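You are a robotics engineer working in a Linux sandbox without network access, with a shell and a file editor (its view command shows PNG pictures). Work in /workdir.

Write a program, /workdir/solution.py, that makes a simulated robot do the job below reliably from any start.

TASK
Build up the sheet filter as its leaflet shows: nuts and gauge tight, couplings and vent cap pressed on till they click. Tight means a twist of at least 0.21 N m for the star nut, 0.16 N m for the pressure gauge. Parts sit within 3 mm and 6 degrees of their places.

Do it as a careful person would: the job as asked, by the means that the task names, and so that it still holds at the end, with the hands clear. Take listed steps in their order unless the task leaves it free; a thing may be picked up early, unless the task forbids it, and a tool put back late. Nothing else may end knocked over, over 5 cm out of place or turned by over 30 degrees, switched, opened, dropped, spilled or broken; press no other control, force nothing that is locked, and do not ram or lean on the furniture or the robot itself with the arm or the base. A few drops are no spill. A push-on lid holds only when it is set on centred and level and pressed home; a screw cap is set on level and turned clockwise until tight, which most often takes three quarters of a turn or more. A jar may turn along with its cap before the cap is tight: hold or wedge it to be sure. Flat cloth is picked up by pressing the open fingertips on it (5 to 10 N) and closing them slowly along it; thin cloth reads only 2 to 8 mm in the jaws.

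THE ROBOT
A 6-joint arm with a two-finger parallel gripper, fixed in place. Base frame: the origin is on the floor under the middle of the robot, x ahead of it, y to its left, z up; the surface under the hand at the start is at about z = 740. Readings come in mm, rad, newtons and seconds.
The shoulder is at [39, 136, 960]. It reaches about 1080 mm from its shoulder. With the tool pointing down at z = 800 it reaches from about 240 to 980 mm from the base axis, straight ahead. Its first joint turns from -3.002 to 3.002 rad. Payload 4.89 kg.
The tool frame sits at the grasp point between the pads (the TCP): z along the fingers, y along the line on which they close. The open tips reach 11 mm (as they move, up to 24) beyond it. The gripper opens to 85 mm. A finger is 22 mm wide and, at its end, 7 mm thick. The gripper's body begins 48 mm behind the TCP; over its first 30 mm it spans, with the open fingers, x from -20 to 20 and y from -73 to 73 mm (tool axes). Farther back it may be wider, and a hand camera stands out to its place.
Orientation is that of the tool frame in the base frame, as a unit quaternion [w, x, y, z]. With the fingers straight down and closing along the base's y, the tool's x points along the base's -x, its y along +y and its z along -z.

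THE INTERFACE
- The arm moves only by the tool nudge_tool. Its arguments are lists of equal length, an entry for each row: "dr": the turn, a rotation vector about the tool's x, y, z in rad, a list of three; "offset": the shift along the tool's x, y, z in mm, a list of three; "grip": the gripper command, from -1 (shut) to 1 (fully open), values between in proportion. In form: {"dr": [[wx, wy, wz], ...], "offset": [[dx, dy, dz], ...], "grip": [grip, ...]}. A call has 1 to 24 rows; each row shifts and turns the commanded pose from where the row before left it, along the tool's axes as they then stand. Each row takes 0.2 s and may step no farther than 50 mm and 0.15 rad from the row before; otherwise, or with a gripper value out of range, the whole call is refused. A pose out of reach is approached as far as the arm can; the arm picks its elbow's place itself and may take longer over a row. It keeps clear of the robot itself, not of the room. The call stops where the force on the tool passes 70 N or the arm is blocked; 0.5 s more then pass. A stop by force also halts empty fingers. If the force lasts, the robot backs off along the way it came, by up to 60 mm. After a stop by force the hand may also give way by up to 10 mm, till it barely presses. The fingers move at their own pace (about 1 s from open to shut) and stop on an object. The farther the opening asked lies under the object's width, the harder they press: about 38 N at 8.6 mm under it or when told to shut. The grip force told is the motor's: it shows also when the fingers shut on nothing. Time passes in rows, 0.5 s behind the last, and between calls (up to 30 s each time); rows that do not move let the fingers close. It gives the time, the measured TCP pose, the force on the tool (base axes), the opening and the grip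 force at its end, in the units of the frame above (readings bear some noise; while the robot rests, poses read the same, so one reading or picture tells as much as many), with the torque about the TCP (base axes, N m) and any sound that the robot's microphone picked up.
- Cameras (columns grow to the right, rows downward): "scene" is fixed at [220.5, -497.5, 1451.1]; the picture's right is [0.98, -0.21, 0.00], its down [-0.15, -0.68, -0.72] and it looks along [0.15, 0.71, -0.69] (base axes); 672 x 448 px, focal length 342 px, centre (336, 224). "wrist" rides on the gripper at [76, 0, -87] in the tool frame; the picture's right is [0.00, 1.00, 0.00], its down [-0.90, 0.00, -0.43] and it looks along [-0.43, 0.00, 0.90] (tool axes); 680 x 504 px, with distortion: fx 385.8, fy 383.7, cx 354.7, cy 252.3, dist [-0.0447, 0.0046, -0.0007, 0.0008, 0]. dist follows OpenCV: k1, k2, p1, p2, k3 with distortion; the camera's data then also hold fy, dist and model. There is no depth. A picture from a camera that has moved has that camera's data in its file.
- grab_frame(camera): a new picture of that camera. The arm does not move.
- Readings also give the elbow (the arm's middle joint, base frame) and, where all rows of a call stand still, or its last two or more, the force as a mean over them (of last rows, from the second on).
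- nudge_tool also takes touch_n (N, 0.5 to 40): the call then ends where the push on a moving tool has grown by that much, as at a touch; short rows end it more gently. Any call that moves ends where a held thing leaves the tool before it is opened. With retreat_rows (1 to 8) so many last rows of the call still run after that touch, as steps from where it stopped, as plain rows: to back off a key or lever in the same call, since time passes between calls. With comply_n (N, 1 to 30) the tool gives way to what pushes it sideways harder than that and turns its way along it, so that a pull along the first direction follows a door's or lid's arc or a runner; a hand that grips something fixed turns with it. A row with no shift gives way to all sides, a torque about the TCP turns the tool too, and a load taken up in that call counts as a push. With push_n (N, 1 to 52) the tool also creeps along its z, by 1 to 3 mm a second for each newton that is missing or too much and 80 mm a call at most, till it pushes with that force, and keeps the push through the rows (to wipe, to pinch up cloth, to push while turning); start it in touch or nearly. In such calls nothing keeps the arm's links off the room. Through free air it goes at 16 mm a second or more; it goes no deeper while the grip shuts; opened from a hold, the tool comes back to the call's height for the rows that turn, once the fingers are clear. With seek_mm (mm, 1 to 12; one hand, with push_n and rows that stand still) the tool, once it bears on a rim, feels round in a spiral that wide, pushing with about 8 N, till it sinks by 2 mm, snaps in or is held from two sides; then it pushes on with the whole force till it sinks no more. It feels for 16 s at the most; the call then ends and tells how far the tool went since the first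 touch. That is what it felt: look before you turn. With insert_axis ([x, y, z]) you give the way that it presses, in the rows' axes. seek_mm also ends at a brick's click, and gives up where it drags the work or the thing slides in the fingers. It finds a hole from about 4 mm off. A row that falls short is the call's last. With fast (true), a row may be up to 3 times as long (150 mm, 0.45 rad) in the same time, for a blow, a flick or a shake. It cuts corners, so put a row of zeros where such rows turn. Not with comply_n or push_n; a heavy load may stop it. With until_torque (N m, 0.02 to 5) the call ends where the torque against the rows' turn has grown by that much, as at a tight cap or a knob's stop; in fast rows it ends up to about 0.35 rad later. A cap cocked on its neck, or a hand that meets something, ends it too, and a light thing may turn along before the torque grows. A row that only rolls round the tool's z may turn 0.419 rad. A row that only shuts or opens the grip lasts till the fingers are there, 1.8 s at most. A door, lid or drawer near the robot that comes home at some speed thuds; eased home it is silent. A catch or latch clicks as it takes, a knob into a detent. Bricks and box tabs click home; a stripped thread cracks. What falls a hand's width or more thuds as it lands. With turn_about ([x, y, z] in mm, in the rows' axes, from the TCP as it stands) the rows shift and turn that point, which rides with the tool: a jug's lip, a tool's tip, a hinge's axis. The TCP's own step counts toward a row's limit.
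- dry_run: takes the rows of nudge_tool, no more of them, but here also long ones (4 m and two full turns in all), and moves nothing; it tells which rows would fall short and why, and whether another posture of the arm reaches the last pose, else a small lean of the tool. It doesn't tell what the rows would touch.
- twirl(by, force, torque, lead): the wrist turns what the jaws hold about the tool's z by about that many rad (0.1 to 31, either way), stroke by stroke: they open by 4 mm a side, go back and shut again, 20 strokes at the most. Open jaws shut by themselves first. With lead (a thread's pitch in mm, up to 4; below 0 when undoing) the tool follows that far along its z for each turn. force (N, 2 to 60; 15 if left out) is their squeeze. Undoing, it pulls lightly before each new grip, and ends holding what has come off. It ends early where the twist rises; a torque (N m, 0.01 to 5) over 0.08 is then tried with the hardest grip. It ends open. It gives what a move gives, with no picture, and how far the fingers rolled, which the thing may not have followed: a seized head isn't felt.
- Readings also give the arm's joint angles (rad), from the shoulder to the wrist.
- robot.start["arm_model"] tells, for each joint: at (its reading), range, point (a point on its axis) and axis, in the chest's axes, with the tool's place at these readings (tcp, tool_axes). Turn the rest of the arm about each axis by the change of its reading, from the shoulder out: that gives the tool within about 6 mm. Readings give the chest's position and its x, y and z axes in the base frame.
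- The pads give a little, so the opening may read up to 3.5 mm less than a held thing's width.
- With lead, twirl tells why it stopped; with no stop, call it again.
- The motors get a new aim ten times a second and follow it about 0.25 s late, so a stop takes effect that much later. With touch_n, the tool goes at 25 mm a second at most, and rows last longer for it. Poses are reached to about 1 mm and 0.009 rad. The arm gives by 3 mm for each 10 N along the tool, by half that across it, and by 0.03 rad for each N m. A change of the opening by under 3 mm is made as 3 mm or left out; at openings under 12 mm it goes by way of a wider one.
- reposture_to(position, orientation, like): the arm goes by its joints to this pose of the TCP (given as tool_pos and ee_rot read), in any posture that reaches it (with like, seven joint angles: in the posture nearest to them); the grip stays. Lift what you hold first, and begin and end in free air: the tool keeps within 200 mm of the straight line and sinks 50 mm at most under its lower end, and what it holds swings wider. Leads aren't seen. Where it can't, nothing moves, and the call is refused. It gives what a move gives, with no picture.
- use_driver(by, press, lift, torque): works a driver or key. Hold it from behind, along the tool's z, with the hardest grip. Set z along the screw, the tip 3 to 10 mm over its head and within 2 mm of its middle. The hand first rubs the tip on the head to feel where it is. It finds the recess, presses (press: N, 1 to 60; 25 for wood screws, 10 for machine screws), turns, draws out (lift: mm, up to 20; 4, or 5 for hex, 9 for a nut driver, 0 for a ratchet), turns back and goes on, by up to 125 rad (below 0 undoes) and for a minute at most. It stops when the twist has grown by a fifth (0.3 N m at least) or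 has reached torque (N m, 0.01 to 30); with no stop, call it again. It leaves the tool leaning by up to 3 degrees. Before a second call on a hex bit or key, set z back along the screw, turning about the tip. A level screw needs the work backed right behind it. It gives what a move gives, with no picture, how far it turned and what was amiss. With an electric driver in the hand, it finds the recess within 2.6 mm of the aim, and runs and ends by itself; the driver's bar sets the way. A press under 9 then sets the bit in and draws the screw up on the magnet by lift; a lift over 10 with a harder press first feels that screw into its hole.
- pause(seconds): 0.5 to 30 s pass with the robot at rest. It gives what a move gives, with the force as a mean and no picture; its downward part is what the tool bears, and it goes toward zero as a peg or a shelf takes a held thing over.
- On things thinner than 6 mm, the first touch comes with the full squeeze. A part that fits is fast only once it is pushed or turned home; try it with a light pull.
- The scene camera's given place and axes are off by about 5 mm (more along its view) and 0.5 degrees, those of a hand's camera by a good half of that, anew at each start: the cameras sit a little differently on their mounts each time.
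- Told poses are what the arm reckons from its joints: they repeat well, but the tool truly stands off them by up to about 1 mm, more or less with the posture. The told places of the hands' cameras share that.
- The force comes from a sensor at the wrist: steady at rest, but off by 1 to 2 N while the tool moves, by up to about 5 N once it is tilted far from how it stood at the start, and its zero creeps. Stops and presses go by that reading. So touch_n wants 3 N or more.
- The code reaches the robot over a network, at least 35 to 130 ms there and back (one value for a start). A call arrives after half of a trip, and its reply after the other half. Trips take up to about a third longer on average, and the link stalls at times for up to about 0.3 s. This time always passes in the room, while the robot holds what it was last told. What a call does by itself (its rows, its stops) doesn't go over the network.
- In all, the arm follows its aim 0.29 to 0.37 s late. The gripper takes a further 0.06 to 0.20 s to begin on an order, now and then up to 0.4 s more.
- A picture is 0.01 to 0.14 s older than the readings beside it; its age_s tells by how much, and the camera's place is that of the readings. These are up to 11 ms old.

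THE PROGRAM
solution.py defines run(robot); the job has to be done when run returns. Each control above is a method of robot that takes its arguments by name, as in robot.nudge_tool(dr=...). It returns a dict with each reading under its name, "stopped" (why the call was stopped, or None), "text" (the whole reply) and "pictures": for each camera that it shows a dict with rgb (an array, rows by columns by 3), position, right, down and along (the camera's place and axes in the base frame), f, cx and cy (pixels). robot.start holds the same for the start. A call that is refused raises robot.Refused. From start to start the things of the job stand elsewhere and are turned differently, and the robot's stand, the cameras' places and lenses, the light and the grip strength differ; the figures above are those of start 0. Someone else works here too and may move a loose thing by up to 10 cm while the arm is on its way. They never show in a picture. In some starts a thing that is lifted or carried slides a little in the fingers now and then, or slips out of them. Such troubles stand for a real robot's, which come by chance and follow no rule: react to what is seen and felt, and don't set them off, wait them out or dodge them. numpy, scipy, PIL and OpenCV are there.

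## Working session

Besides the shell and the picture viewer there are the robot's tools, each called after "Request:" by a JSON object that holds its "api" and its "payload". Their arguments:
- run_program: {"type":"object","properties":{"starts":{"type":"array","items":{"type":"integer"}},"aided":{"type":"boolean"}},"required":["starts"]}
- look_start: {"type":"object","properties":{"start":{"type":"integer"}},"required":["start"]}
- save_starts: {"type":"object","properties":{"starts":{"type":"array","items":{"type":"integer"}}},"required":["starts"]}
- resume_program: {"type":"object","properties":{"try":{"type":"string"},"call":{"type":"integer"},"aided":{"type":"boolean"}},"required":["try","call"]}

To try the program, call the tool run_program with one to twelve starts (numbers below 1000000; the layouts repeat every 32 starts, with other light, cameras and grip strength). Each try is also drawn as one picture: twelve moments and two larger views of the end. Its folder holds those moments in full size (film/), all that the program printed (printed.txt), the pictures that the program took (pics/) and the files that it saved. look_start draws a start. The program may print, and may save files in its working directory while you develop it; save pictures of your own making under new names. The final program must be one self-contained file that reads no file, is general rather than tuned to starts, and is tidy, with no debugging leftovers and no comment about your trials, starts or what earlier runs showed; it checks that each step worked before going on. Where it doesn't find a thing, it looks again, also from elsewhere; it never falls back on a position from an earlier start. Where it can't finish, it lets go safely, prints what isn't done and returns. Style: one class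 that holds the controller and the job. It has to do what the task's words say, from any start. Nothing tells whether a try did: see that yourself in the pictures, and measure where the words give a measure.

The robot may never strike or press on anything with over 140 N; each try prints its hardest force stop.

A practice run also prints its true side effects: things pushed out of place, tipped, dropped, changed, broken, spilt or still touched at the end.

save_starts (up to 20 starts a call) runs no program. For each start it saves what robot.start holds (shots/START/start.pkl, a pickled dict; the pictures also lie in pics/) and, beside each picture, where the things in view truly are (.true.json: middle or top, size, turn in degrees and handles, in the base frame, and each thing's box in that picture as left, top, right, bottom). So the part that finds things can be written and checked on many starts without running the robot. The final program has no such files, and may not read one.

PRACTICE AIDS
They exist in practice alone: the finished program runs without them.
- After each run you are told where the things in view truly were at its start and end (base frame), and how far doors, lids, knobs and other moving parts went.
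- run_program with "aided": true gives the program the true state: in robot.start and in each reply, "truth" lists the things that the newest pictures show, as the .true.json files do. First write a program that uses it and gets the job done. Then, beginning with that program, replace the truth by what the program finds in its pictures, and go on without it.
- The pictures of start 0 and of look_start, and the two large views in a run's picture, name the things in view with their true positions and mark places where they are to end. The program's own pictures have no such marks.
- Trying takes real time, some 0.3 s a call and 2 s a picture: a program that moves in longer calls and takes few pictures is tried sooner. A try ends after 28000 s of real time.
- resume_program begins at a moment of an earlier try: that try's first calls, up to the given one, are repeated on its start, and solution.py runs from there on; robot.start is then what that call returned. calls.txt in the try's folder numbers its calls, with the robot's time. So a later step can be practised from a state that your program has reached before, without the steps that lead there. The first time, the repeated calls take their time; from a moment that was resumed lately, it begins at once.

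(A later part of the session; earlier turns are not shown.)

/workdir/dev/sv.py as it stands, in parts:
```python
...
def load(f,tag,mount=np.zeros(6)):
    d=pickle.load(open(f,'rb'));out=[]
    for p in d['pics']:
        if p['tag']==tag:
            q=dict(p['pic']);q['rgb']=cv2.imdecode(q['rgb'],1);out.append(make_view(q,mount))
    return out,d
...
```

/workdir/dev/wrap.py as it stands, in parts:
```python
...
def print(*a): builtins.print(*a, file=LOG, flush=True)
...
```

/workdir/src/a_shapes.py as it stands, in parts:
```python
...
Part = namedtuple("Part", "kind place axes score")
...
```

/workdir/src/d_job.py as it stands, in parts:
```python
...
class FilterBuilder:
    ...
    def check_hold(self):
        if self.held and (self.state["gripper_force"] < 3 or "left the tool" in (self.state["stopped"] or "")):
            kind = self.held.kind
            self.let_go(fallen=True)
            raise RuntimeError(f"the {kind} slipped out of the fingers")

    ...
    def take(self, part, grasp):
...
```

```bash
cd /workdir && cat dev/wrap.py dev/inject.py dev/sv.py dev/pl.py dev/lay.py dev/ed.py dev/show.py dev/case.py dev/drops.py mk.sh
```

```text
# ======== development wrapper
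import time, pickle, traceback, builtins
LOG = open('log.txt', 'w')
def print(*a): builtins.print(*a, file=LOG, flush=True)
TRUTH = []
class Abort(Exception): pass
CLOCK_LIMIT, SETBACK_LIMIT = 2600, 9
np.set_printoptions(precision=1, suppress=True, linewidth=200)
class Spy:
    def __init__(s, robot):
        s.r, s.start, s.Refused, s.n, s.last, s.pics = robot, robot.start, robot.Refused, 0, robot.start, 0
    def __getattr__(s, name):
        def call(**k):
            s.n += 1
            o = getattr(s.r, name)(**k)
            if name == 'grab_frame':
                s.pics += 1
                TRUTH.append(o.get('truth'))
                return o
            s.last = o
            opts = {a: b for a, b in k.items() if a not in ('dr', 'offset', 'grip')}
            if opts or o['stopped'] or 'heard' in o['text']:
                extra = [l for l in o['text'].split('\n') if 'heard' in l or 'seek' in l or 'felt' in l or 'twist' in l or 'rolled' in l]
                print(f"      #{s.n} {name} {opts} p={np.array(o['tool_pos'])} F={np.array(o['contact_force'])} w={o['gripper_width']} gf={o['gripper_force']} {(o['stopped'] or '')[:70]} {' '.join(extra)[:260]}")
            return o
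        return call
def brief(x):
    if isinstance(x, Part): return f"<{x.kind} {x.place} z{(x.axes[:,2]*100).round().astype(int)} yaw{np.degrees(bearing(x.axes[:,0])):.0f} s{x.score:.2f}>"
    if isinstance(x, Grasp): return f"<G {x.place} z{(x.axes[:,2]*100).round().astype(int)} o{x.opening:.0f} d{x.depth:.1f} p{np.degrees(x.pitch):.0f} sq{int(x.square)}>"
    if isinstance(x, Step): return x.kind
    if isinstance(x, View): return 'V'
    if isinstance(x, (list, tuple)): return '[' + ' '.join(map(brief, x[:4])) + ('..%d' % len(x) if len(x) > 4 else '') + ']'
    if isinstance(x, np.ndarray): return str(x) if x.size < 4 else 'M'
    if isinstance(x, float): return '%.2f' % x
    return str(x)
def traced(name, after=None, args=True):
    f = getattr(FilterBuilder, name)
    def g(self, *a, **k):
        if self.state['clock'] > CLOCK_LIMIT or self.setbacks > SETBACK_LIMIT: raise Abort(f'limit t={self.state["clock"]} fitted={len(self.fitted)}')
        t = time.process_time(); n0 = self.robot.n; p0 = self.robot.pics
        try:
            r = f(self, *a, **k)
        except Exception as e:
            print(f"  {name}({' '.join(map(brief, a)) if args else ''}) #{n0}-{self.robot.n} RAISED {e}" + (f" w={self.state['gripper_width']} gf={self.state['gripper_force']} F={self.state['contact_force']}" if name == 'take' else ''))
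            raise
        print(f"  {name}({' '.join(map(brief, a)) if args else ''}) #{n0}-{self.robot.n} pic{p0}-{self.robot.pics} t={self.state['clock']:.0f} cpu={time.process_time()-t:.1f} -> {brief(r) if r is not None else ''} {after(self) if after else ''}")
        return r
    setattr(FilterBuilder, name, g)
TRACED = dict(find_filter=lambda s: brief(s.base), calibrate=lambda s: brief(s.base) + ' mount ' + str(s.mount * [1, 1, 1, 1e3, 1e3, 1e3]),
              take_stock=lambda s: brief(s.leaflet) + '\n    ' + '\n    '.join(map(brief, s.loose)), inspect=None, take=lambda s: 'w=%.1f' % s.state['gripper_width'],
              set_down=None, shove=None, measure_hold=lambda s: brief(s.held), put_on=None, feel_top=None, screw_gauge=None, make_fast=None,
              is_laid=None, recover=None, do_step=None)
for _n, _a in TRACED.items():
    if hasattr(FilterBuilder, _n): traced(_n, _a, _n not in ('calibrate', 'take_stock'))
_travel = FilterBuilder.travel
def travel(self, place, axes, opening=None):
    p0 = self.aim
    try: _travel(self, place, axes, opening)
    except RuntimeError as e:
        if 'slipped' not in str(e):
            print('   TRAVEL from', p0, 'to', place, np.array(posture_of(place, axes)) * [100, 1, 1, 100, 100, 100], 'now', np.array(posture_of(*self.pose())) * [100, 1, 1, 100, 100, 100], self.state['text'].replace('\n', ' | ')[:700])
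        raise
FilterBuilder.travel = travel
def run(robot):
    b = FilterBuilder(Spy(robot))
    try:
        b.build()
    except Exception as e:
        print(traceback.format_exc()); builtins.print('EXC', repr(e)[:100])
    builtins.print('fitted', len(b.fitted))
    pickle.dump(dict(base=tuple(b.base) if b.base else None, mount=b.mount, truth=TRUTH, leaflet=tuple(b.leaflet) if b.leaflet else None), open('cal.pkl', 'wb'))
    print('END clock', b.state['clock'], 'calls', b.robot.n, 'pics', b.robot.pics, 'cpu', round(time.process_time()))


# ======== practice only: lets parts fall near the filter to exercise the recovery
CLOCK_LIMIT, SETBACK_LIMIT = 2300, 99
TRIES = 5
RNG = None
STEPS = [s._replace(finish='lay', seat=120) if s.kind == 'nut' else s._replace(finish='lay', seat=33.5) if s.kind == 'gauge' else s for s in STEPS]
_put_on, _follow, _do_step = FilterBuilder.put_on, FilterBuilder.follow, FilterBuilder.do_step
def put_on(self, step):
    global RNG
    RNG = RNG or np.random.default_rng(int(abs(self.mount[0]) * 1e6))
    self.armed = self.drops == 0
    try: _put_on(self, step)
    finally: self.armed = False
def follow(self, poses, step=40.0, **options):
    if getattr(self, 'armed', False) and self.held and len(poses) > 2:
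        self.armed = False; self.drops += 1
        local = (np.array([p for p, _ in poses]) - self.base.place) @ self.base.axes
        near = np.flatnonzero(length(np.maximum(abs(local[:, :2] - [0, -28]) - [100, 75], 0)) < (50 if not SHAPES[self.held.kind].profile else 25))
        k = int(RNG.choice(near))
        _follow(self, poses[:max(k - 1, 1)], step)
        kind, width = self.held.kind, SHAPES[self.held.kind].width
        self.opening = width + 4
        print(f'DROP {kind} at {local[k].round()}')
        try: _follow(self, poses[max(k - 1, 1):k + 2] or poses[-1:], step)
        finally: self.opening = width
        self.set_jaws(width + 4)
    return _follow(self, poses, step, **options)
def do_step(self, step):
    self.drops = 0; t = self.state['clock']
    try:
        _do_step(self, step); print(f'STEP {step.kind} ok {self.state["clock"] - t:.0f}s')
    except RuntimeError as e:
        print(f'STEP {step.kind} FAILED {self.state["clock"] - t:.0f}s')
        with suppress(RuntimeError): self.recover()
        self.fitted.append(self.goal(step))
        self.loose = [p for p in self.loose if p.kind != step.kind or p.score < np.inf]
FilterBuilder.put_on, FilterBuilder.follow, FilterBuilder.do_step = put_on, follow, do_step
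import pickle,json,sys,time,glob,os
for f in sorted(glob.glob('src/[a-z]_*.py')):exec(compile(open(f).read(),f,'exec'))
from dev.mont import mont
np.set_printoptions(precision=2,suppress=True,linewidth=200)
def load(f,tag,mount=np.zeros(6)):
    d=pickle.load(open(f,'rb'));out=[]
    for p in d['pics']:
        if p['tag']==tag:
            q=dict(p['pic']);q['rgb']=cv2.imdecode(q['rgb'],1);out.append(make_view(q,mount))
    return out,d
FILES=sorted(glob.glob('runs/*/survey.pkl'))
def paint(t):
    im=np.zeros(t['red'].shape+(3,));im[:]=(60,90,60)
    for k,c in dict(white=(255,255,255),black=(0,0,0),red=(0,0,255),blue=(255,80,0),yellow=(0,230,255)).items():im+=(np.array(c)-im)*t[k][...,None]
    return im.astype(np.uint8)
def bgr(v):return np.clip(v.soft[...,::-1]**2-4,0,255).astype(np.uint8).copy()
def overlay(v,outlines,k=3,box=None,col=(0,255,0)):
    im=cv2.resize(bgr(v),None,fx=k,fy=k,interpolation=cv2.INTER_CUBIC);P=[]
    for pts in outlines:
        p=(project(v,pts)+.5)*k-.5;P.append(p)
        for q in p:cv2.circle(im,(int(q[0]*16),int(q[1]*16)),16,col,-1,cv2.LINE_AA,4)
    if box=='auto':
        P=np.vstack(P);a=np.maximum(P.min(0)-30,0).astype(int);b=(P.max(0)+30).astype(int);im=im[a[1]:b[1],a[0]:b[0]]
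    return im
NAME={'sheet':'filter sheet','blue plate':'filter plate','red plate':'filter plate','cover':'pressure cover','collar':'thrust collar','nut':'star nut','gauge':'pressure gauge','vent cap':'vent cap','blue coupling':'hose coupling','red coupling':'hose coupling'}
def err(p,truth):
    h=SHAPES[p.kind].height+11*(p.kind=='cover');c=p.place+p.axes[:,2]*h/2
    t=min((t for t in truth if t['name']==NAME[p.kind]),key=lambda t:length(c-t['centre']),default=None)
    return (np.full(3,999.),None) if t is None else (c-t['centre'],t)
def picfiles(run):return sorted(glob.glob(f'runs/{run}/pics/*_wrist.json'),key=lambda f:int(os.path.basename(f).split('_')[0]))[1:]
def pic(f,mount=np.zeros(6)):
    q=json.load(open(f));q['rgb']=cv2.imread(f[:-4]+'png')[...,::-1].copy();return make_view(q,mount)
def runviews(run,a,b):
    c=pickle.load(open(f'runs/{run}/cal.pkl','rb'))
    return [pic(f,c['mount']) for f in picfiles(run)[a:b]],Part(*c['base']),c
class R:
    start=dict(ee_rot=[0,0,1,0],tool_pos=[445,194,1079]);Refused=KeyError
def topview(V,base,h=0):
    tot=0;W=0
    for v in V:
        plane=np.column_stack([CELL*base.axes[:,:2],base.place+base.axes@ZONE_CORNER+h*UP-v.origin])
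        tot=tot+cv2.warpPerspective(np.dstack([bgr(v)*v.weight[...,None],v.weight]).astype(np.float32),v.camera@v.axes.T@plane,ZONE_CELLS,flags=cv2.WARP_INVERSE_MAP+1)
    return (tot[...,:3]/(tot[...,3:]+1e-6)).astype(np.uint8)[::-1],tot[::-1,:,3]
def truth_of(s):
    T=[]
    for cam in('scene','wrist'):
        for t in json.load(open(f'shots/{s}/pics/000_{cam}.true.json'))['things']:
            if not any(t['name']==u['name'] and t['centre']==u['centre'] for u in T):T.append(t)
    return T
def tool_of(v0):
    """tool pose from the nominal camera pose"""
    C=np.column_stack([[0,1,0],[-.9037,0,-.4282],[-.4282,0,.9037]]);A=v0.axes@C.T
    return v0.origin-A@CAMERA,A
import re
def holds(run):
    """(kind, picture index, expected foot z in the tool frame, log line) of each in-hand look"""
    out=[]
    for l in open(f'runs/{run}/log.txt'):
        m=re.match(r'  take\(<([a-z ]+) \[.*<G \[([^\]]*)\].*sq(\d)',l)
        if m:kind,z=m[1],float(m[2].split()[2])-TABLE-(11.6 if m[1]=='sheet' else 0)
        m=re.match(r'  measure_hold\(\) #\d+-\d+ pic(\d+)',l)
        if m:out.append((kind,int(m[1]),z,l))
    return out
from dev.lay import *
exec(open('dev/wrap.py').read().split('def traced')[0].split('class Spy')[0].replace("LOG = open('log.txt', 'w')",'LOG=sys.stdout')+'def brief'+open('dev/wrap.py').read().split('def brief')[1].split('def traced')[0])
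def mk(run,s,nfit):
    c=pickle.load(open(f'runs/{run}/cal.pkl','rb'));b,parts=layout(s);b.base=Part(*c['base']);stock(b,parts);b.leaflet=Part(*c['leaflet'])
    b.fitted=[b.goal(x) for x in STEPS[:nfit]];b.loose=[p for p in b.loose if SHAPES[p.kind].profile or p.kind=='cover'];return b
def P(kind,pl,z,yaw):
    z=np.array(z,float)/length(np.array(z,float));x=heading(np.radians(yaw));x=x-UP*(x@z)/z[2] if abs(z[2])>.3 else np.cross(z,UP);x/=length(x)
    return Part(kind,np.array(pl,float),np.column_stack([x,np.cross(z,x),z]),1)
def tryit(b,p):
    b.loose.append(p);t=time.time()
    pl=next(filter(None,(b.plan(p,m,p) for m in range(3 if SHAPES[p.kind].profile else 2))),None)
    print(brief(p),brief(pl),round(time.time()-t,1));t=time.time();b.robot.log=[]
    try:b.shove(p);print('   shove',brief(b.loose[-1]),[((l[0]-b.base.place)@b.base.axes).round() for l in b.robot.log[-3:]],b.robot.log[-1][1][:,2],round(time.time()-t,1))
    except RuntimeError as e:print(e)
    b.loose.pop()
if __name__=='__main__':
  b=mk('028_start12',12,6)
  for p in (P('sheet',[571.5,418.3,747.5],[21,19,96],132),P('sheet',[576.9,440.9,740],[0,0,1],135),P('sheet',[600,390,747.5],[21,19,96],132)):tryit(b,p)
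  b=mk('028_start26',26,7);b.loose=[p for p in b.loose if p.kind!='cover'];tryit(b,P('cover',[1051.5,299,740],[0,0,1],139))
  b=mk('028_start29',29,14);b.loose=[];tryit(b,P('blue coupling',[623.2,-864.5,750.3],[-77,64,0],0))
from dev.sv import *
KIND={v:k for k,v in NAME.items()}
class Fake:
    Refused=KeyError
    def __init__(s,start):s.start=start;s.p=np.array(start['tool_pos'],float);w,x,y,z=start['ee_rot'];s.R=Rotation.from_quat([x,y,z,w]).as_matrix();s.t=0;s.log=[]
    def nudge_tool(s,dr,offset,grip,**k):
        for r,o in zip(dr,offset):
            assert length(np.array(o))<=50 and length(np.array(r))<=.15,(o,r)
            s.p=s.p+s.R@o;s.R=s.R@turn(r);s.t+=.2;s.log.append((s.p,s.R))
        s.t+=.7;q=Rotation.from_matrix(s.R).as_quat()
        return dict(tool_pos=s.p,ee_rot=[q[3],*q[:3]],stopped=None,contact_force=np.zeros(3),gripper_force=30,gripper_width=0,text='',clock=s.t)
    def grab_frame(s,camera):
        q=dict(s.start['pictures']['wrist']);w,x,y,z=s.start['ee_rot'];R0=Rotation.from_quat([x,y,z,w]).as_matrix();D=s.R@R0.T
        q['position']=s.p+D@(np.array(q['position'])-s.start['tool_pos'])
        for k in('right','down','along'):q[k]=D@np.array(q[k])
        return dict(pictures=dict(wrist=q))
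def layout(s):
    st=pickle.load(open(f'shots/{s}/start.pkl','rb'));f=find_base(make_view(st['pictures']['wrist'],np.zeros(6)))
    if f is None:return None
    b=FilterBuilder(Fake(st));b.base=Part('base',np.array([*f.place[:2],TABLE]),f.axes,1)
    parts=[]
    for t in truth_of(s):
        if t['name'] in KIND:
            k=KIND[t['name']];A=turn(UP*np.radians(t['yaw']))@turn([0,np.radians(t['tilt']),0]);h=SHAPES[k].height+11*(k=='cover')
            parts.append(settled(Part(k,np.array(t['centre'])-A[:,2]*h/2,A,1)))
    return b,parts
def stock(b,parts):
    b.leaflet=Part('leaflet',b.base.place+b.base.axes@[0,185,0],b.base.axes,1)
    b.detect=lambda v,kind,bx,top:[p for p in parts if p.kind==kind]
    globals()['find_leaflet']=lambda *a:b.leaflet
    b.loose=list(parts);points=np.vstack([part.place+hull(SHAPES[part.kind])@part.axes.T for part in b.loose]+[b.base.place])
    local=(points-b.base.place)@b.base.axes;b.zone=np.array([local.min(0),local.max(0)])
    b.rails=[box(part,x,0,9,84,12) for part in b.loose for x in(-30,30) if part.kind=='sheet' and part.place[2]>TABLE+6]
def layout(s):
    st=pickle.load(open(f'shots/{s}/start.pkl','rb'));f=find_base(make_view(st['pictures']['wrist'],np.zeros(6)))
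    for g in glob.glob(f'runs/*_start{s}/cal.pkl'):
        c=pickle.load(open(g,'rb'))
        if c.get('base'):f=Part(*c['base'])
    if f is None:
        p=st['pictures']['scene'];v=make_view(p,np.zeros(6));v=v._replace(weight=np.ones_like(v.weight));best=None
        sh=[t for t in truth_of(s) if t['name']=='filter sheet'];A=turn(-UP*np.pi/4);fld=edge_field(v.soft)
        for x in np.arange(520,800,3):
            for y in np.arange(240,540,3):
                at,fa=edge_marks(v,[x,y,TABLE]+BASE_EDGES[:,:3]@A.T,np.cross(UP,BASE_EDGES[:,3:])@A.T);i=np.rint(at).astype(int)
                sc=(fld[i[:,1].clip(0,447),i[:,0].clip(0,671)]*fa).real.mean()
                if best is None or sc>best[0]:best=(sc,x,y)
        f=Part('base',np.array([*best[1:],TABLE]),A,best[0])
    b=FilterBuilder(Fake(st));b.base=Part('base',np.array([*f.place[:2],TABLE]),f.axes,1)
    parts=[]
    for t in truth_of(s):
        if t['name'] in KIND:
            k=KIND[t['name']];A=turn(UP*np.radians(t['yaw']))@turn([0,np.radians(t['tilt']),0]);h=SHAPES[k].height+11*(k=='cover')
            parts.append(settled(Part(k,np.array(t['centre'])-A[:,2]*h/2,A,1)))
    return b,parts
A,V,C,J='src/a_shapes.py','src/b_vision.py','src/c_arm.py','src/d_job.py'
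def sub(f,a,b):
    s=open(f).read();assert s.count(a)==1,(f,a[:60],s.count(a));open(f,'w').write(s.replace(a,b))
def between(f,a,b,new):
    s=open(f).read();i=s.index(a);j=s.index(b,i);open(f,'w').write(s[:i]+new+s[j:])
from dev.sv import *
ims=[]
for a in sys.argv[2:]:
    s,k=a.split(':');im=cv2.imread(picfiles(f'{sys.argv[1]}_start{s}')[int(k)][:-4]+'png');im=cv2.resize(im,(510,378),interpolation=cv2.INTER_AREA)
    cv2.putText(im,a,(5,20),0,.7,(0,255,255),2);ims.append(im)
cv2.imwrite('dev/o.png',mont(ims,4 if len(ims)>6 else 3))
from dev.drops import *
def show(pref,name,n=14,skip=0,pat=''):
    for x in cases(pref):
        if brief_case(*x).startswith(name):
            d,c,B,l,seg=x
            def loc(m):
                p=np.array(m[2].split(),float)
                return m[1]+str(((p-B.place)@B.axes).round(1)).replace('  ',' ') if len(p)==3 and p[2]>700 else m[0]
            out=[re.sub(r'(<[a-zG ]+ |p=)\[([^\]]*)\]',loc,y) for y in seg[1:] if not y.startswith(('  recover','    <')) and re.search(pat,y)]
            out=[re.sub(r"inspect\(<.*> (\d+) M\)",r"insp\1",y) for y in out]
            out=[re.sub(r" #\d+-\d+| t=\d+| cpu=[\d.]+|#\d+ nudge_tool |, 'insert_axis[^}]*| s(inf|\d\.\d+)|stopped in |: the force on the tool changed by.*|take\(<[^>]*>",'',y) for y in out]
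            print('==',name);print('\n'.join(re.sub(' +',' ',y)[:200] for y in out[skip:skip+n] if y.startswith(' ')))
if __name__=='__main__':
    for a in sys.argv[2:]:
        a=a.split(',');show(sys.argv[1],a[0],*map(int,a[1:3]),*a[3:])
from dev.sv import *
def cases(pref):
    for f in sorted(glob.glob(f'runs/{pref}_*/cal.pkl')):
        d=os.path.dirname(f);c=pickle.load(open(f,'rb'));B=Part(*c['base']);L=open(d+'/log.txt').read().split('\n')
        for i,l in enumerate(L):
            if l.startswith('DROP'):
                j=next((j for j in range(i,len(L)) if L[j].startswith('STEP')),len(L)-1)
                yield d,c,B,l,L[i:j+1]
def brief_case(d,c,B,l,seg):
    kind=l[5:l.index(' at')];s=''
    for x in seg:
        if x.startswith('  inspect'):s+='i' if '-> <' in x else '.'
        elif x.startswith('  take_stock'):s+='S'
        elif x.startswith('  take('):s+='t' if 'RAISED' in x else 'T'
        elif x.startswith('  shove'):s+='x' if 'RAISED' in x else 'P'
        elif x.startswith('  set_down'):s+='D'
        elif x.startswith('  is_laid'):s+='L' if 'True' in x else 'l'
        elif x.startswith('  put_on'):s+='!' if 'RAISED' in x else 'O'
    pics=[int(m[1]) for x in seg for m in [re.search(r'^  (?:inspect|is_laid).*pic(\d+)-',x)] if m]
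    tr=None;drop=np.array(re.search(r'\[(.*)\]',l)[1].split(),float)
    k0=pics[0] if pics else 0
    goalz={tuple(np.round(t['centre'])) for T in c['truth'][:k0] for t in T or []}
    for T in c['truth'][k0:k0+8]:
        C=[t for t in T or [] if t['name']==NAME[kind] and all(length(np.array(t['centre'])-g)>4 for g in goalz)]
        if C and tr is None:tr=min(C,key=lambda t:length(((t['centre']-B.place)@B.axes-drop)[:2]))
    where=f"{((tr['centre']-B.place)@B.axes).round().astype(int)} tilt{tr['tilt']} yaw{(tr['yaw']-np.degrees(bearing(B.axes[:,0]))+90)%180-90:.0f}" if tr else '?'
    return f"{d[9:]} p{k0} {kind} {drop.astype(int)} -> {where} {s[1:45]} {' '.join(seg[-1].split()[-2:]) if seg[-1].startswith('STEP') else 'cut'}"
if __name__=='__main__':
    for x in cases(sys.argv[1]):print(brief_case(*x))
# mk.sh -> development build with tracing;  mk.sh inject -> with practice drops;  mk.sh final -> clean build
case "$1" in final) X="";; inject) X="dev/wrap.py dev/inject.py";; *) X="dev/wrap.py";; esac
cat src/[a-z]_*.py $X > solution.py
python -c "import ast;ast.parse(open('solution.py').read())" && wc solution.py
```

```bash
cd /workdir && export OMP_NUM_THREADS=1 OPENBLAS_NUM_THREADS=1 && python -m dev.drops 029
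```

```text
start11 p24 sheet [  0   0 164] -> [-26  69   7] tilt171 yaw-3 liiTO ok 88s
start11 p33 blue plate [ -20 -122   81] -> ? iiTO ok 52s
start11 p40 sheet [-108 -146   58] -> [-1 -1 56] tilt0 yaw-0 iiTO ok 64s
start11 p47 red plate [ 90 -77  90] -> [  93 -114   16] tilt9 yaw63 iiTDiTO ok 93s
start11 p56 sheet [  0   0 163] -> [-24  86   2] tilt180 yaw4 liiTO ok 67s
start11 p65 blue plate [  3  26 168] -> ? l.iiTDiTO ok 107s
start11 p78 sheet [-54 -36 164] -> [-91 -56  29] tilt34 yaw6 .i.i.i.S.i.i.iiTO ok 250s
start11 p126 cover [ 71 -73 126] -> [ 100 -121   18] tilt14 yaw17 .iiTO ok 100s
start11 p135 collar [ 88  22 166] -> [111  44   4] tilt0 yaw18 liiTO ok 79s
start11 p146 collar [ 25 -63 137] -> [  45 -122    4] tilt0 yaw27 .iiTO ok 96s
start11 p161 nut [ 66 -16 176] -> [  28 -120   10] tilt0 yaw-21 liiTO ok 150s
start11 p170 nut [ 50 -76 131] -> [  60 -294   14] tilt90 yaw-10 iiTDiTO ok 104s
start11 p179 gauge [-42 -77  99] -> [-180 -125   18] tilt92 yaw60 l..i..SSiT!DliTDiTO ok 331s
start11 p239 vent cap [  0   0 181] -> [-27   6 113] tilt0 yaw-46 .iiTDiTO ok 128s
start11 p252 blue coupling [ 60 -74  94] -> [ 202 -222   10] tilt90 yaw-42 ...iiTDiTO ok 160s
start11 p271 red coupling [-60 -74  90] -> [-90 -26  18] tilt90 yaw1 iPiit.iiPiTDiTO ok 252s
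start12 p27 sheet [  0   0 163] -> [  9 -44  37] tilt170 yaw1 l.iiPiiPiiPiiPiiPiiPliiPi.i.i.i.SiTO ok 586s
start12 p101 blue plate [ 49 -63 159] -> [ 100 -136   13] tilt174 yaw32 .iiTO ok 62s
start12 p110 sheet [-23  75 161] -> [-35  96   7] tilt4 yaw57 iTO ok 50s
start12 p115 red plate [  0   0 168] -> [  8 -49  55] tilt143 yaw3 l..iiTDiTO ok 102s
start12 p130 sheet [-116   86   58] -> [-132   79   13] tilt14 yaw-77 iTO ok 49s
start12 p135 blue plate [ 41  49 165] -> [56 87  6] tilt0 yaw12 iitititit FAILED 115s
start14 p27 sheet [  -7 -115   78] -> [ -21 -131   15] tilt31 yaw-4 iPitiP.iitiPiiPitit FAILED 265s
start14 p51 blue plate [  0   0 168] -> [ 15 173  25] tilt125 yaw0 l....SiPiTO ok 216s
start14 p85 sheet [ -8 -24 164] -> ? l.iiTDiTO ok 110s
start14 p98 red plate [ 53  48 165] -> [86 70 12] tilt14 yaw-25 iiTO ok 61s
start14 p105 sheet [-42  69 124] -> ? iitititit FAILED 104s
start14 p117 blue plate [ 53 -37 166] -> [ 0 -1 60] tilt0 yaw0 .iiTO ok 73s
start14 p126 sheet [-116   88   58] -> ? itit.iitiTD FAILED 116s
start14 p140 cover [ 57  58 155] -> [ 0 -1 90] tilt0 yaw-1 iiTO ok 58s
start14 p147 collar [  93 -117   74] -> [ 105 -150    4] tilt0 yaw40 iiTO ok 58s
start14 p154 collar [ 11 -84 103] -> [52  0 96] tilt0 yaw-20 .iiTDiTO ok 99s
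start14 p165 nut [ 52   0 176] -> [ 123 -181   10] tilt0 yaw-22 l.i..iiTO ok 109s
start14 p184 nut [-52   0 176] -> ? l.iiTDiT!DliT!Dli.iiTDiT!DliT! FAILED 287s
start14 p222 gauge [-60 -87  99] -> ? i.i.iit...i.SiTO ok 262s
start14 p267 vent cap [-65 -54 175] -> ? .iiPitiTDiPiPiPiPiPiPiP cut
start20 p28 sheet [-20  37 161] -> [-45  65   9] tilt7 yaw21 liititiTO ok 158s
start20 p41 blue plate [ 13  23 168] -> [39 85 15] tilt173 yaw-17 l.iit.iiTO ok 101s
start20 p95 red plate [ 81 -32 166] -> [127 -32  21] tilt14 yaw25 ..iiT!DliT!DliT!DliT! FAILED 294s
start20 p121 sheet [-18  -9 164] -> [-68 -44  49] tilt47 yaw-0 l....S..i....i..S...i...i..S..i..it FAILED 626s
start20 p244 blue plate [  0   0 168] -> [ 14 -47  52] tilt51 yaw5 l....SitiPiiTDiTO ok 281s
start3 p25 sheet [-46  83 114] -> [-52  79  14] tilt11 yaw-8 iTD.iiTDiTO ok 154s
start3 p38 blue plate [-21 -74 162] -> [ -23 -169   11] tilt168 yaw12 .iiTO ok 68s
start3 p47 sheet [-72  93  78] -> [-101  104   16] tilt13 yaw6 iiTO ok 56s
start3 p54 red plate [  1   0 167] -> [ 24 -38  47] tilt63 yaw6 l....S........S........S........S.... FAILED 669s
start3 p186 sheet [-63 -51 163] -> [-107  -76   29] tilt23 yaw-5 ...iiTO ok 90s
start3 p199 blue plate [ 77 -68 127] -> [ 105 -116   12] tilt15 yaw18 .iiTO ok 70s
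start3 p215 cover [ 34  56 129] -> [45 77 18] tilt14 yaw-13 iTDiTO ok 107s
start3 p222 collar [ 52   0 170] -> [112  -5   4] tilt180 yaw-16 liiTDiTO ok 97s
start3 p235 collar [ 64 -97  83] -> [ 100 -163    9] tilt90 yaw62 iiTDiTO ok 145s
start3 p246 nut [ 52   0 176] -> ? l.iiTDiTO ok 153s
start3 p293 nut [  53 -105   82] -> [  80 -139   13] tilt56 yaw53 iiTDiTO ok 310s
start3 p302 gauge [-12 -91  96] -> [ -51 -131   16] tilt64 yaw-62 l...i.SiT!DliTO ok 216s
start3 p0 vent cap [  0   0 171] -> [-131  -55    9] tilt0 yaw-16  cut
start30 p29 sheet [  0   0 163] -> [-13  57  16] tilt166 yaw-0 liiP..iiPiiPiiP..iiPiiP.iiPiiPiiP..iiP..iiPi FAILED 905s
start30 p115 blue plate [ 17 -13 168] -> [ 35 -53  41] tilt25 yaw-0 l.iiTDiTO ok 105s
start30 p128 sheet [-147  -86   78] -> [-177  -60   14] tilt0 yaw-0 .iiTDiTO ok 90s
start30 p139 red plate [-29 -87 121] -> [ -32 -145   11] tilt5 yaw29 iiTO ok 54s
start30 p146 sheet [-91 -54 160] -> [-129  -75   22] tilt10 yaw-1 .iiTDiTO ok 86s
start30 p157 blue plate [  1   0 168] -> [   5 -205    6] tilt0 yaw1 l....SiTO ok 205s
start30 p195 sheet [-19 -11 164] -> [-78 -49  30] tilt149 yaw-9 l..i.i.SiTO ok 222s
start30 p236 cover [  39 -105   83] -> [  59 -135   12] tilt0 yaw-6 iiTO ok 52s
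start30 p243 collar [ 96   1 166] -> [133   2   4] tilt0 yaw-6 liiTO ok 67s
start30 p252 collar [-46  23 169] -> [-37 163   9] tilt90 yaw-81 l.iiPiPiTO ok 153s
start30 p267 nut [ 52   0 176] -> [91 24 21] tilt168 yaw-26 l.iiT!DlitiiTDiTDiTO ok 233s
start7 p28 sheet [-92 -55 159] -> [-129  -77   32] tilt13 yaw-9 .iiTO ok 105s
start7 p37 blue plate [ 53 -22 166] -> [125 -21  12] tilt5 yaw37 l.iiTO ok 89s
start7 p57 red plate [ 104 -150   67] -> [ 128 -142   12] tilt6 yaw-41 iTO ok 50s
start7 p62 sheet [-32 -89 101] -> [ -52 -119   14] tilt0 yaw-6 iiTDitiTO ok 102s
start7 p73 blue plate [-34 -47 164] -> [ -10 -153   10] tilt176 yaw48 l.iiTO ok 80s
start7 p84 sheet [-90  93  75] -> [-119   94   15] tilt2 yaw-9 iTDitiT!l.i..i.S........S.... FAILED 448s
start7 p163 cover [ 15  21 169] -> [33 84 17] tilt6 yaw16 liiTDiTO ok 123s
start7 p174 collar [ 92  21 166] -> [126  40   4] tilt0 yaw15 liiTO ok 78s
start7 p183 collar [-52   0 170] -> [-25  -7 104] tilt0 yaw70 li.iiP.i.i.iiTO ok 165s
start7 p210 nut [102 -37 148] -> [133 -59  10] tilt0 yaw26 iiTO ok 69s
start7 p219 nut [102  68 107] -> [143  53  14] tilt90 yaw10 iiTDiTO ok 133s
start7 p228 gauge [  0 -74  96] -> [ -78 -129   16] tilt64 yaw-84 liiTDiTO ok 113s
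start7 p239 vent cap [-43   7 184] -> [-80 148   9] tilt0 yaw83 i.iiTDiTO ok 125s
start7 p258 blue coupling [-42 -69 108] -> [-154  -24   10] tilt90 yaw58 ...iiTDiTO....S cut
start8 p27 sheet [ -7 -15 164] -> [-22 -43  44] tilt3 yaw23 l.iiTDiTO ok 124s
start8 p40 blue plate [ 13 -17 168] -> [ 31 -42  43] tilt17 yaw2 l.iiTO ok 69s
start8 p51 sheet [  0   0 164] -> [-32  86   6] tilt171 yaw12 liiTDiTDiT!iTDiTO ok 159s
start8 p68 red plate [  1  49 171] -> [10 78  6] tilt0 yaw2 liiPiTO ok 97s
start8 p79 sheet [ -30 -129   73] -> [ -41 -143   18] tilt14 yaw74 iTO ok 48s
start8 p84 blue plate [  0   0 168] -> [-10 -42  51] tilt61 yaw-0 l....SiP.i.i..SiP.i.i.iiP.iiPiiP.i.i..S.iiP. FAILED 1463s
start8 p345 sheet [-33 -12 163] -> [-69 -52  53] tilt57 yaw-1 l....S........ cut
```

```bash
cd /workdir && export OMP_NUM_THREADS=1 && python -m dev.show 029 3:55 3:58 8:85 8:88 20:122 20:125 7:85 7:88 11:79 11:82 8:346 8:349
```

```text
(no output)
```

View /workdir/dev/o.png

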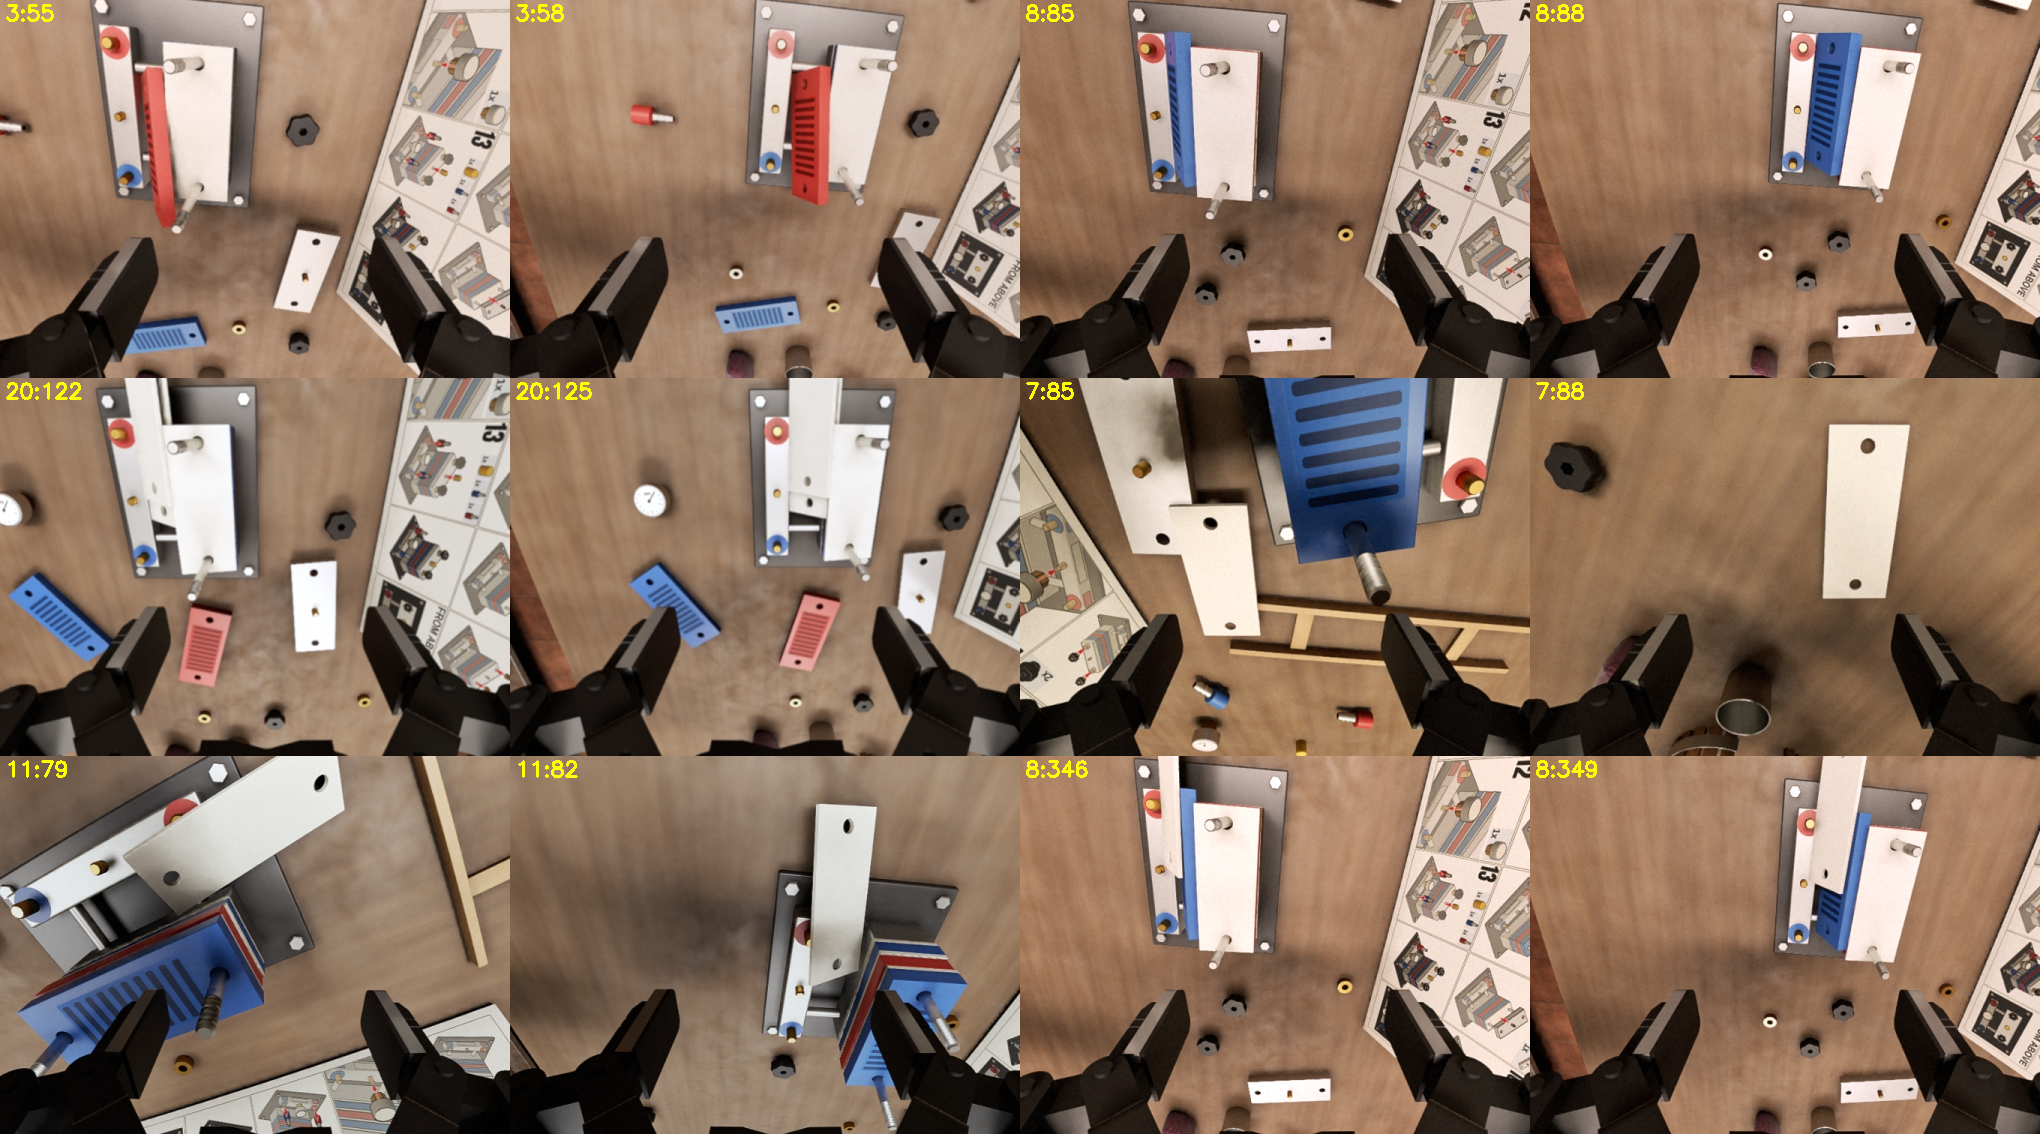

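```bash
cd /workdir && export OMP_NUM_THREADS=1 && cat > dev/t.py <<'EOF'
from dev.sv import *
for f in sorted(glob.glob('runs/0[12]*/log.txt')):
    d=os.path.dirname(f)
    if '029' in d or not os.path.exists(d+'/cal.pkl'):continue
    c=pickle.load(open(d+'/cal.pkl','rb'))
    if not c.get('base'):continue
    B=Part(*c['base']);L=open(f).read().split('\n');last=None;n=0
    for l in L:
        if l.startswith('  take(') and 'RAISED' not in l:last=l;n+=1
        if 'left the tool' in l:
            p=np.array(re.search(r'p=\[([^\]]*)\]',l)[1].split(),float)
            g=np.array(re.search(r'<G \[([^\]]*)\]',last)[1].split(),float) if last and '<G' in last else p
            print(d[5:],n,last[8:20] if last else '',((g-B.place)@B.axes).round(),'->',((p-B.place)@B.axes).round(),l[l.index('w='):][:90])
    print(d,'carries',n)
EOF
python -m dev.t
```

```text
runs/025_start0 carries 0
025_start1 7 sheet [345.  [-239. -168.   31.] -> [-156. -196.   58.] w=47.5 gf=0.0 stopped in row 6: the held thing left the tool; the commanded pose is  
runs/025_start1 carries 21
runs/025_start11 carries 0
runs/025_start12 carries 0
runs/025_start2 carries 0
runs/025_start21 carries 22
runs/025_start29 carries 0
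runs/025_start3 carries 0
runs/025_start5 carries 0
runs/025_start6 carries 0
runs/025_start7 carries 18
runs/025_start8 carries 0
runs/026_start29 carries 0
runs/026_start8 carries 0
028_start0 12 nut [971.9 2 [380. 145.  31.] -> [247.  62.  48.] w=20.0 gf=0.0 stopped in row 11: the held thing left the tool; the commanded pose is 
runs/028_start0 carries 21
028_start12 7 sheet [483.1 [-182.   70.   31.] -> [ -0.  -0. 164.] w=47.7 gf=0.0 stopped in row 24: the held thing left the tool; the commanded pose is 
runs/028_start12 carries 7
runs/028_start2 carries 23
028_start22 2 blue plate [ [261.  13.  24.] -> [233.  49.  60.] w=41.2 gf=0.0 stopped in row 5: the held thing left the tool; the commanded pose is  
runs/028_start22 carries 21
runs/028_start26 carries 20
028_start29 2 sheet [ 793. [351. -16.  22.] -> [ -1.   1. 158.] w=49.3 gf=0.1 stopped in row 3: the held thing left the tool; the commanded pose is  
028_start29 9 sheet [ 477. [-200. -120.   31.] -> [-95. -57. 152.] w=49.3 gf=0.0 stopped in row 9: the held thing left the tool; the commanded pose is  
runs/028_start29 carries 20
028_start5 6 blue plate [ [190. -73.  24.] -> [  72. -124.   75.] w=43.2 gf=0.0 stopped in row 9: the held thing left the tool; the commanded pose is  
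028_start5 10 collar [747. [307. -95.  26.] -> [250. -74.  62.] w=9.5 gf=0.0 stopped in row 5: the held thing left the tool; the commanded pose is  
runs/028_start5 carries 18
028_start6 2 blue plate [ [149.  99.  24.] -> [ 56. 123.  78.] w=43.3 gf=0.1 stopped in row 10: the held thing left the tool; the commanded pose is 
runs/028_start6 carries 21
```

```bash
cd /workdir && export OMP_NUM_THREADS=1 && python -m dev.case 029 "start14 p184,40,0,insp|G |measure" "start30 p267,20,0,insp|G |measure" "start11 p179,20,0,insp|G |measure" "start3 p302,20,0,insp|G |measure" "start20 p95,24,0" | cut -c1-190; python -m dev.show 029 14:190 14:192 14:194 30:271 30:273 20:99 20:101 20:103
```

```text
== start14 p184
 insp120 pic186-188 -> 
 insp250 pic188-190 -> <nut [-120.9 -54.4 7.9] z[-51 61 60] yaw174> 
 insp120 pic190-192 -> <nut [-120.9 -54.4 7.9] z[-51 61 60] yaw174> 
 <G [-139.4 -52.8 36.7] z[ -2 3 -100] o42 d7.6 p55 sq0>) pic192-192 -> w=32.0
 insp120 pic192-194 -> <nut [ -74. -188.9 0. ] z[ 0 0 100] yaw60> 
 <G [ -74. -188.9 31.3] z[ 0 0 -100] o42 d11.0 p0 sq1>) pic194-194 -> w=29.6
 measure_hold() RAISED the nut does not sit square in the fingers
 insp120 pic197-199 -> <nut [ -42. -188.9 0. ] z[ 0 0 100] yaw70> 
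 <G [ -42. -188.9 31.3] z[ 0 0 -100] o42 d11.0 p0 sq1>) pic199-199 -> w=30.0
 measure_hold() RAISED the nut does not sit square in the fingers
 insp120 pic202-204 -> <nut [ -0. -112.5 7.9] z[61 51 60] yaw84> 
 insp120 pic204-206 -> 
 insp250 pic206-208 -> <nut [ -47.5 -192.8 7.9] z[61 51 60] yaw84> 
 insp120 pic208-210 -> <nut [ -47. -194. 7.9] z[61 51 60] yaw84> 
 <G [ -45.1 -172.5 33.5] z[-11 -9 -99] o42 d7.3 p-45 sq0>) pic210-210 -> w=32.0
 insp120 pic210-212 -> <nut [ -38.8 -188.9 0. ] z[ 0 0 100] yaw60> 
 <G [ -38.8 -188.9 31.3] z[ 0 0 -100] o42 d11.0 p0 sq1>) pic212-212 -> w=30.0
 measure_hold() RAISED the nut does not sit square in the fingers
 insp120 pic215-217 -> <nut [ -39.4 -189.4 0. ] z[ 0 0 100] yaw80> 
 <G [ -39.4 -189.4 31.3] z[ 0 0 -100] o42 d11.0 p0 sq1>) pic217-217 -> w=28.4
 measure_hold() RAISED the nut does not sit square in the fingers
== start30 p267
 insp120 pic269-271 -> 
 insp250 pic271-273 -> <nut [91.2 22.6 31. ] z[ 0 0 -100] yaw170> 
 insp120 pic273-275 -> <nut [91.9 24.4 -0. ] z[ 0 0 100] yaw50> 
 <G [91.9 24.4 36.1] z[ 0 0 -100] o42 d8.2 p0 sq1>) pic275-275 -> w=28.5
 measure_hold() RAISED the nut does not sit square in the fingers
 insp120 pic278-280 -> <nut [186.6 -5.7 20. ] z[ 0 0 -100] yaw170> 
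 <G [185.7 4.2 27. ] z[-37 -44 -82] o42 d6.3 p145 sq0>) RAISED the jaws did not close on the nut w=19.2 gf=0.1 F=[-1.0, 1.6, 2.9]
 insp120 pic280-282 -> <nut [165.4 -77.5 20. ] z[ 0 0 -100] yaw180> 
 insp120 pic282-284 -> <nut [165.4 -76.6 20. ] z[ 0 0 -100] yaw180> 
 <G [156.7 -85.2 25.8] z[ 71 0 -71] o42 d5.9 p135 sq0>) pic284-284 -> w=27.6
 insp120 pic284-286 -> <nut [190. -56.9 15.9] z[-100 0 0] yaw-90> 
 <G [171.4 -75.5 28.2] z[ 71 0 -71] o42 d8.9 p45 sq0>) pic286-286 -> w=31.9
 insp120 pic286-288 -> <nut [185.7 -75.2 -0. ] z[ 0 0 100] yaw30> 
 <G [185.7 -75.2 31.3] z[ 0 0 -100] o42 d11.0 p0 sq1>) pic288-288 -> w=27.6
 measure_hold() pic288-289 -> <nut [ 0.7 -0. 30.6] z[ 0 0 -100] yaw0>
== start11 p179
 insp120 pic181-183 -> 
 insp250 pic183-185 -> 
 insp250 pic185-187 -> <gauge [-166.7 -130.5 17.7] z[-34 94 0] yaw-160> 
 insp120 pic187-189 -> 
 insp250 pic189-191 -> 
 insp120 pic225-227 -> <gauge [-175.2 -136.3 5.9] z[14 80 59] yaw124> 
 <G [-194. -109.3 33. ] z[-14 -80 -59] o48 d8.5 p0 sq1>) pic227-227 -> w=38.0
 measure_hold() RAISED the gauge does not sit square in the fingers
 insp120 pic230-232 -> <gauge [ 22.3 -196.6 5.9] z[40 70 59] yaw104> 
 <G [ 16. -172.7 37.3] z[ -8 -14 -99] o48 d9.3 p-45 sq0>) pic232-232 -> w=36.3
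 insp120 pic232-234 -> <gauge [ 11.7 -201.7 0. ] z[ 0 0 100] yaw30> 
 <G [ 11.7 -201.7 40.6] z[ 0 0 -100] o48 d11.0 p0 sq1>) pic234-234 -> w=35.6
 measure_hold() pic234-235 -> <gauge [-1.1 -0.5 40.2] z[ 0 0 -100] yaw0>
== start3 p302
 insp120 pic304-306 -> 
 insp250 pic306-308 -> 
 insp250 pic308-310 -> 
 insp250 pic310-312 -> <gauge [ -41.7 -128.2 5.9] z[-70 40 59] yaw-166> 
 insp120 pic312-314 -> 
 insp120 pic331-333 -> <gauge [ -42.2 -129.9 5.9] z[-70 40 59] yaw-166> 
 <G [ -74. -138.5 36. ] z[ 70 -40 -59] o48 d6.1 p0 sq1>) pic333-333 -> w=34.7
 measure_hold() RAISED the gauge does not sit square in the fingers
 insp120 pic336-338 -> <gauge [ -65.4 -190.5 -0. ] z[ 0 0 100] yaw30> 
 <G [ -65.4 -190.5 40.6] z[ 0 0 -100] o48 d11.0 p0 sq1>) pic338-338 -> w=35.5
 measure_hold() pic338-339 -> <gauge [-0.2 0.4 41.3] z[ 0 0 -100] yaw-4>
== start20 p95
 put_on(red plate) RAISED the red plate slipped out of the fingers
 insp120 pic95-97 -> 
 insp250 pic97-99 -> 
 insp250 pic99-101 -> <red plate [126.3 -32. 15.9] z[ 12 -21 97] yaw115> 
 insp120 pic101-103 -> <red plate [126.1 -31.9 15.7] z[ 10 -22 97] yaw115> 
 {'touch_n': 6} p=[130.8 -29.6 38.2] F=[-0.7 0.6 -0.7] w=65.2 gf=0.2 
 <G [131.2 -29.5 38.6] z[-10 22 -97] o65 d9.5 p0 sq1>) pic103-103 -> w=52.0
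 measure_hold() pic103-104 -> <red plate [ 0.1 0.3 24.2] z[ 0 1 -100] yaw-0>
 {'touch_n': 6} p=[ 0.2 -0.1 89.9] F=[0.2 0.1 0. ] w=52.0 gf=55.6 row 17
 {'touch_n': 6} p=[ 0.7 -0.5 89.9] F=[ 0.2 0.4 -0.7] w=52.0 gf=56.2 row 3
 {'touch_n': 6} p=[-0.4 -0.5 89.8] F=[ 0.4 0. -0.3] w=52.0 gf=56.2 row 3
 {'touch_n': 6} p=[ 0.2 0.3 89.7] F=[-1. 0.7 -0.3] w=52.0 gf=56.4 row 3
 {'touch_n': 6} p=[ 0.6 -1.1 89.8] F=[-0.3 0.3 0. ] w=52.0 gf=56.2 row 3
 {'touch_n': 6} p=[ 1.1 0.1 89.6] F=[-0.9 0.6 -0.7] w=52.0 gf=56.3 row 3
 {'touch_n': 6} p=[-0.3 -1.2 89.7] F=[-0.1 -0.3 0.3] w=52.0 gf=56.0 row 3
 {'touch_n': 6} p=[ 1. -0.9 89.9] F=[-0.1 0.6 -0.4] w=52.0 gf=55.8 row 3
 {'touch_n': 6} p=[-0.8 0.4 89.6] F=[ 0.1 0.2 -0.1] w=52.0 gf=56.2 row 3
 put_on(red plate) RAISED the red plate did not go over its post
 {'touch_n': 3.5} p=[207.8 -29.8 23.6] F=[-0.6 0.1 -1.2] w=52.0 gf=55.6 row 8
 set_down([ 665.1 -158.1 764.4] M) pic104-104 -> 
 is_laid(red plate) pic104-106 -> False 
 insp120 pic106-108 -> <red plate [208.3 -29.5 -0. ] z[ 0 0 100] yaw-105> 
```

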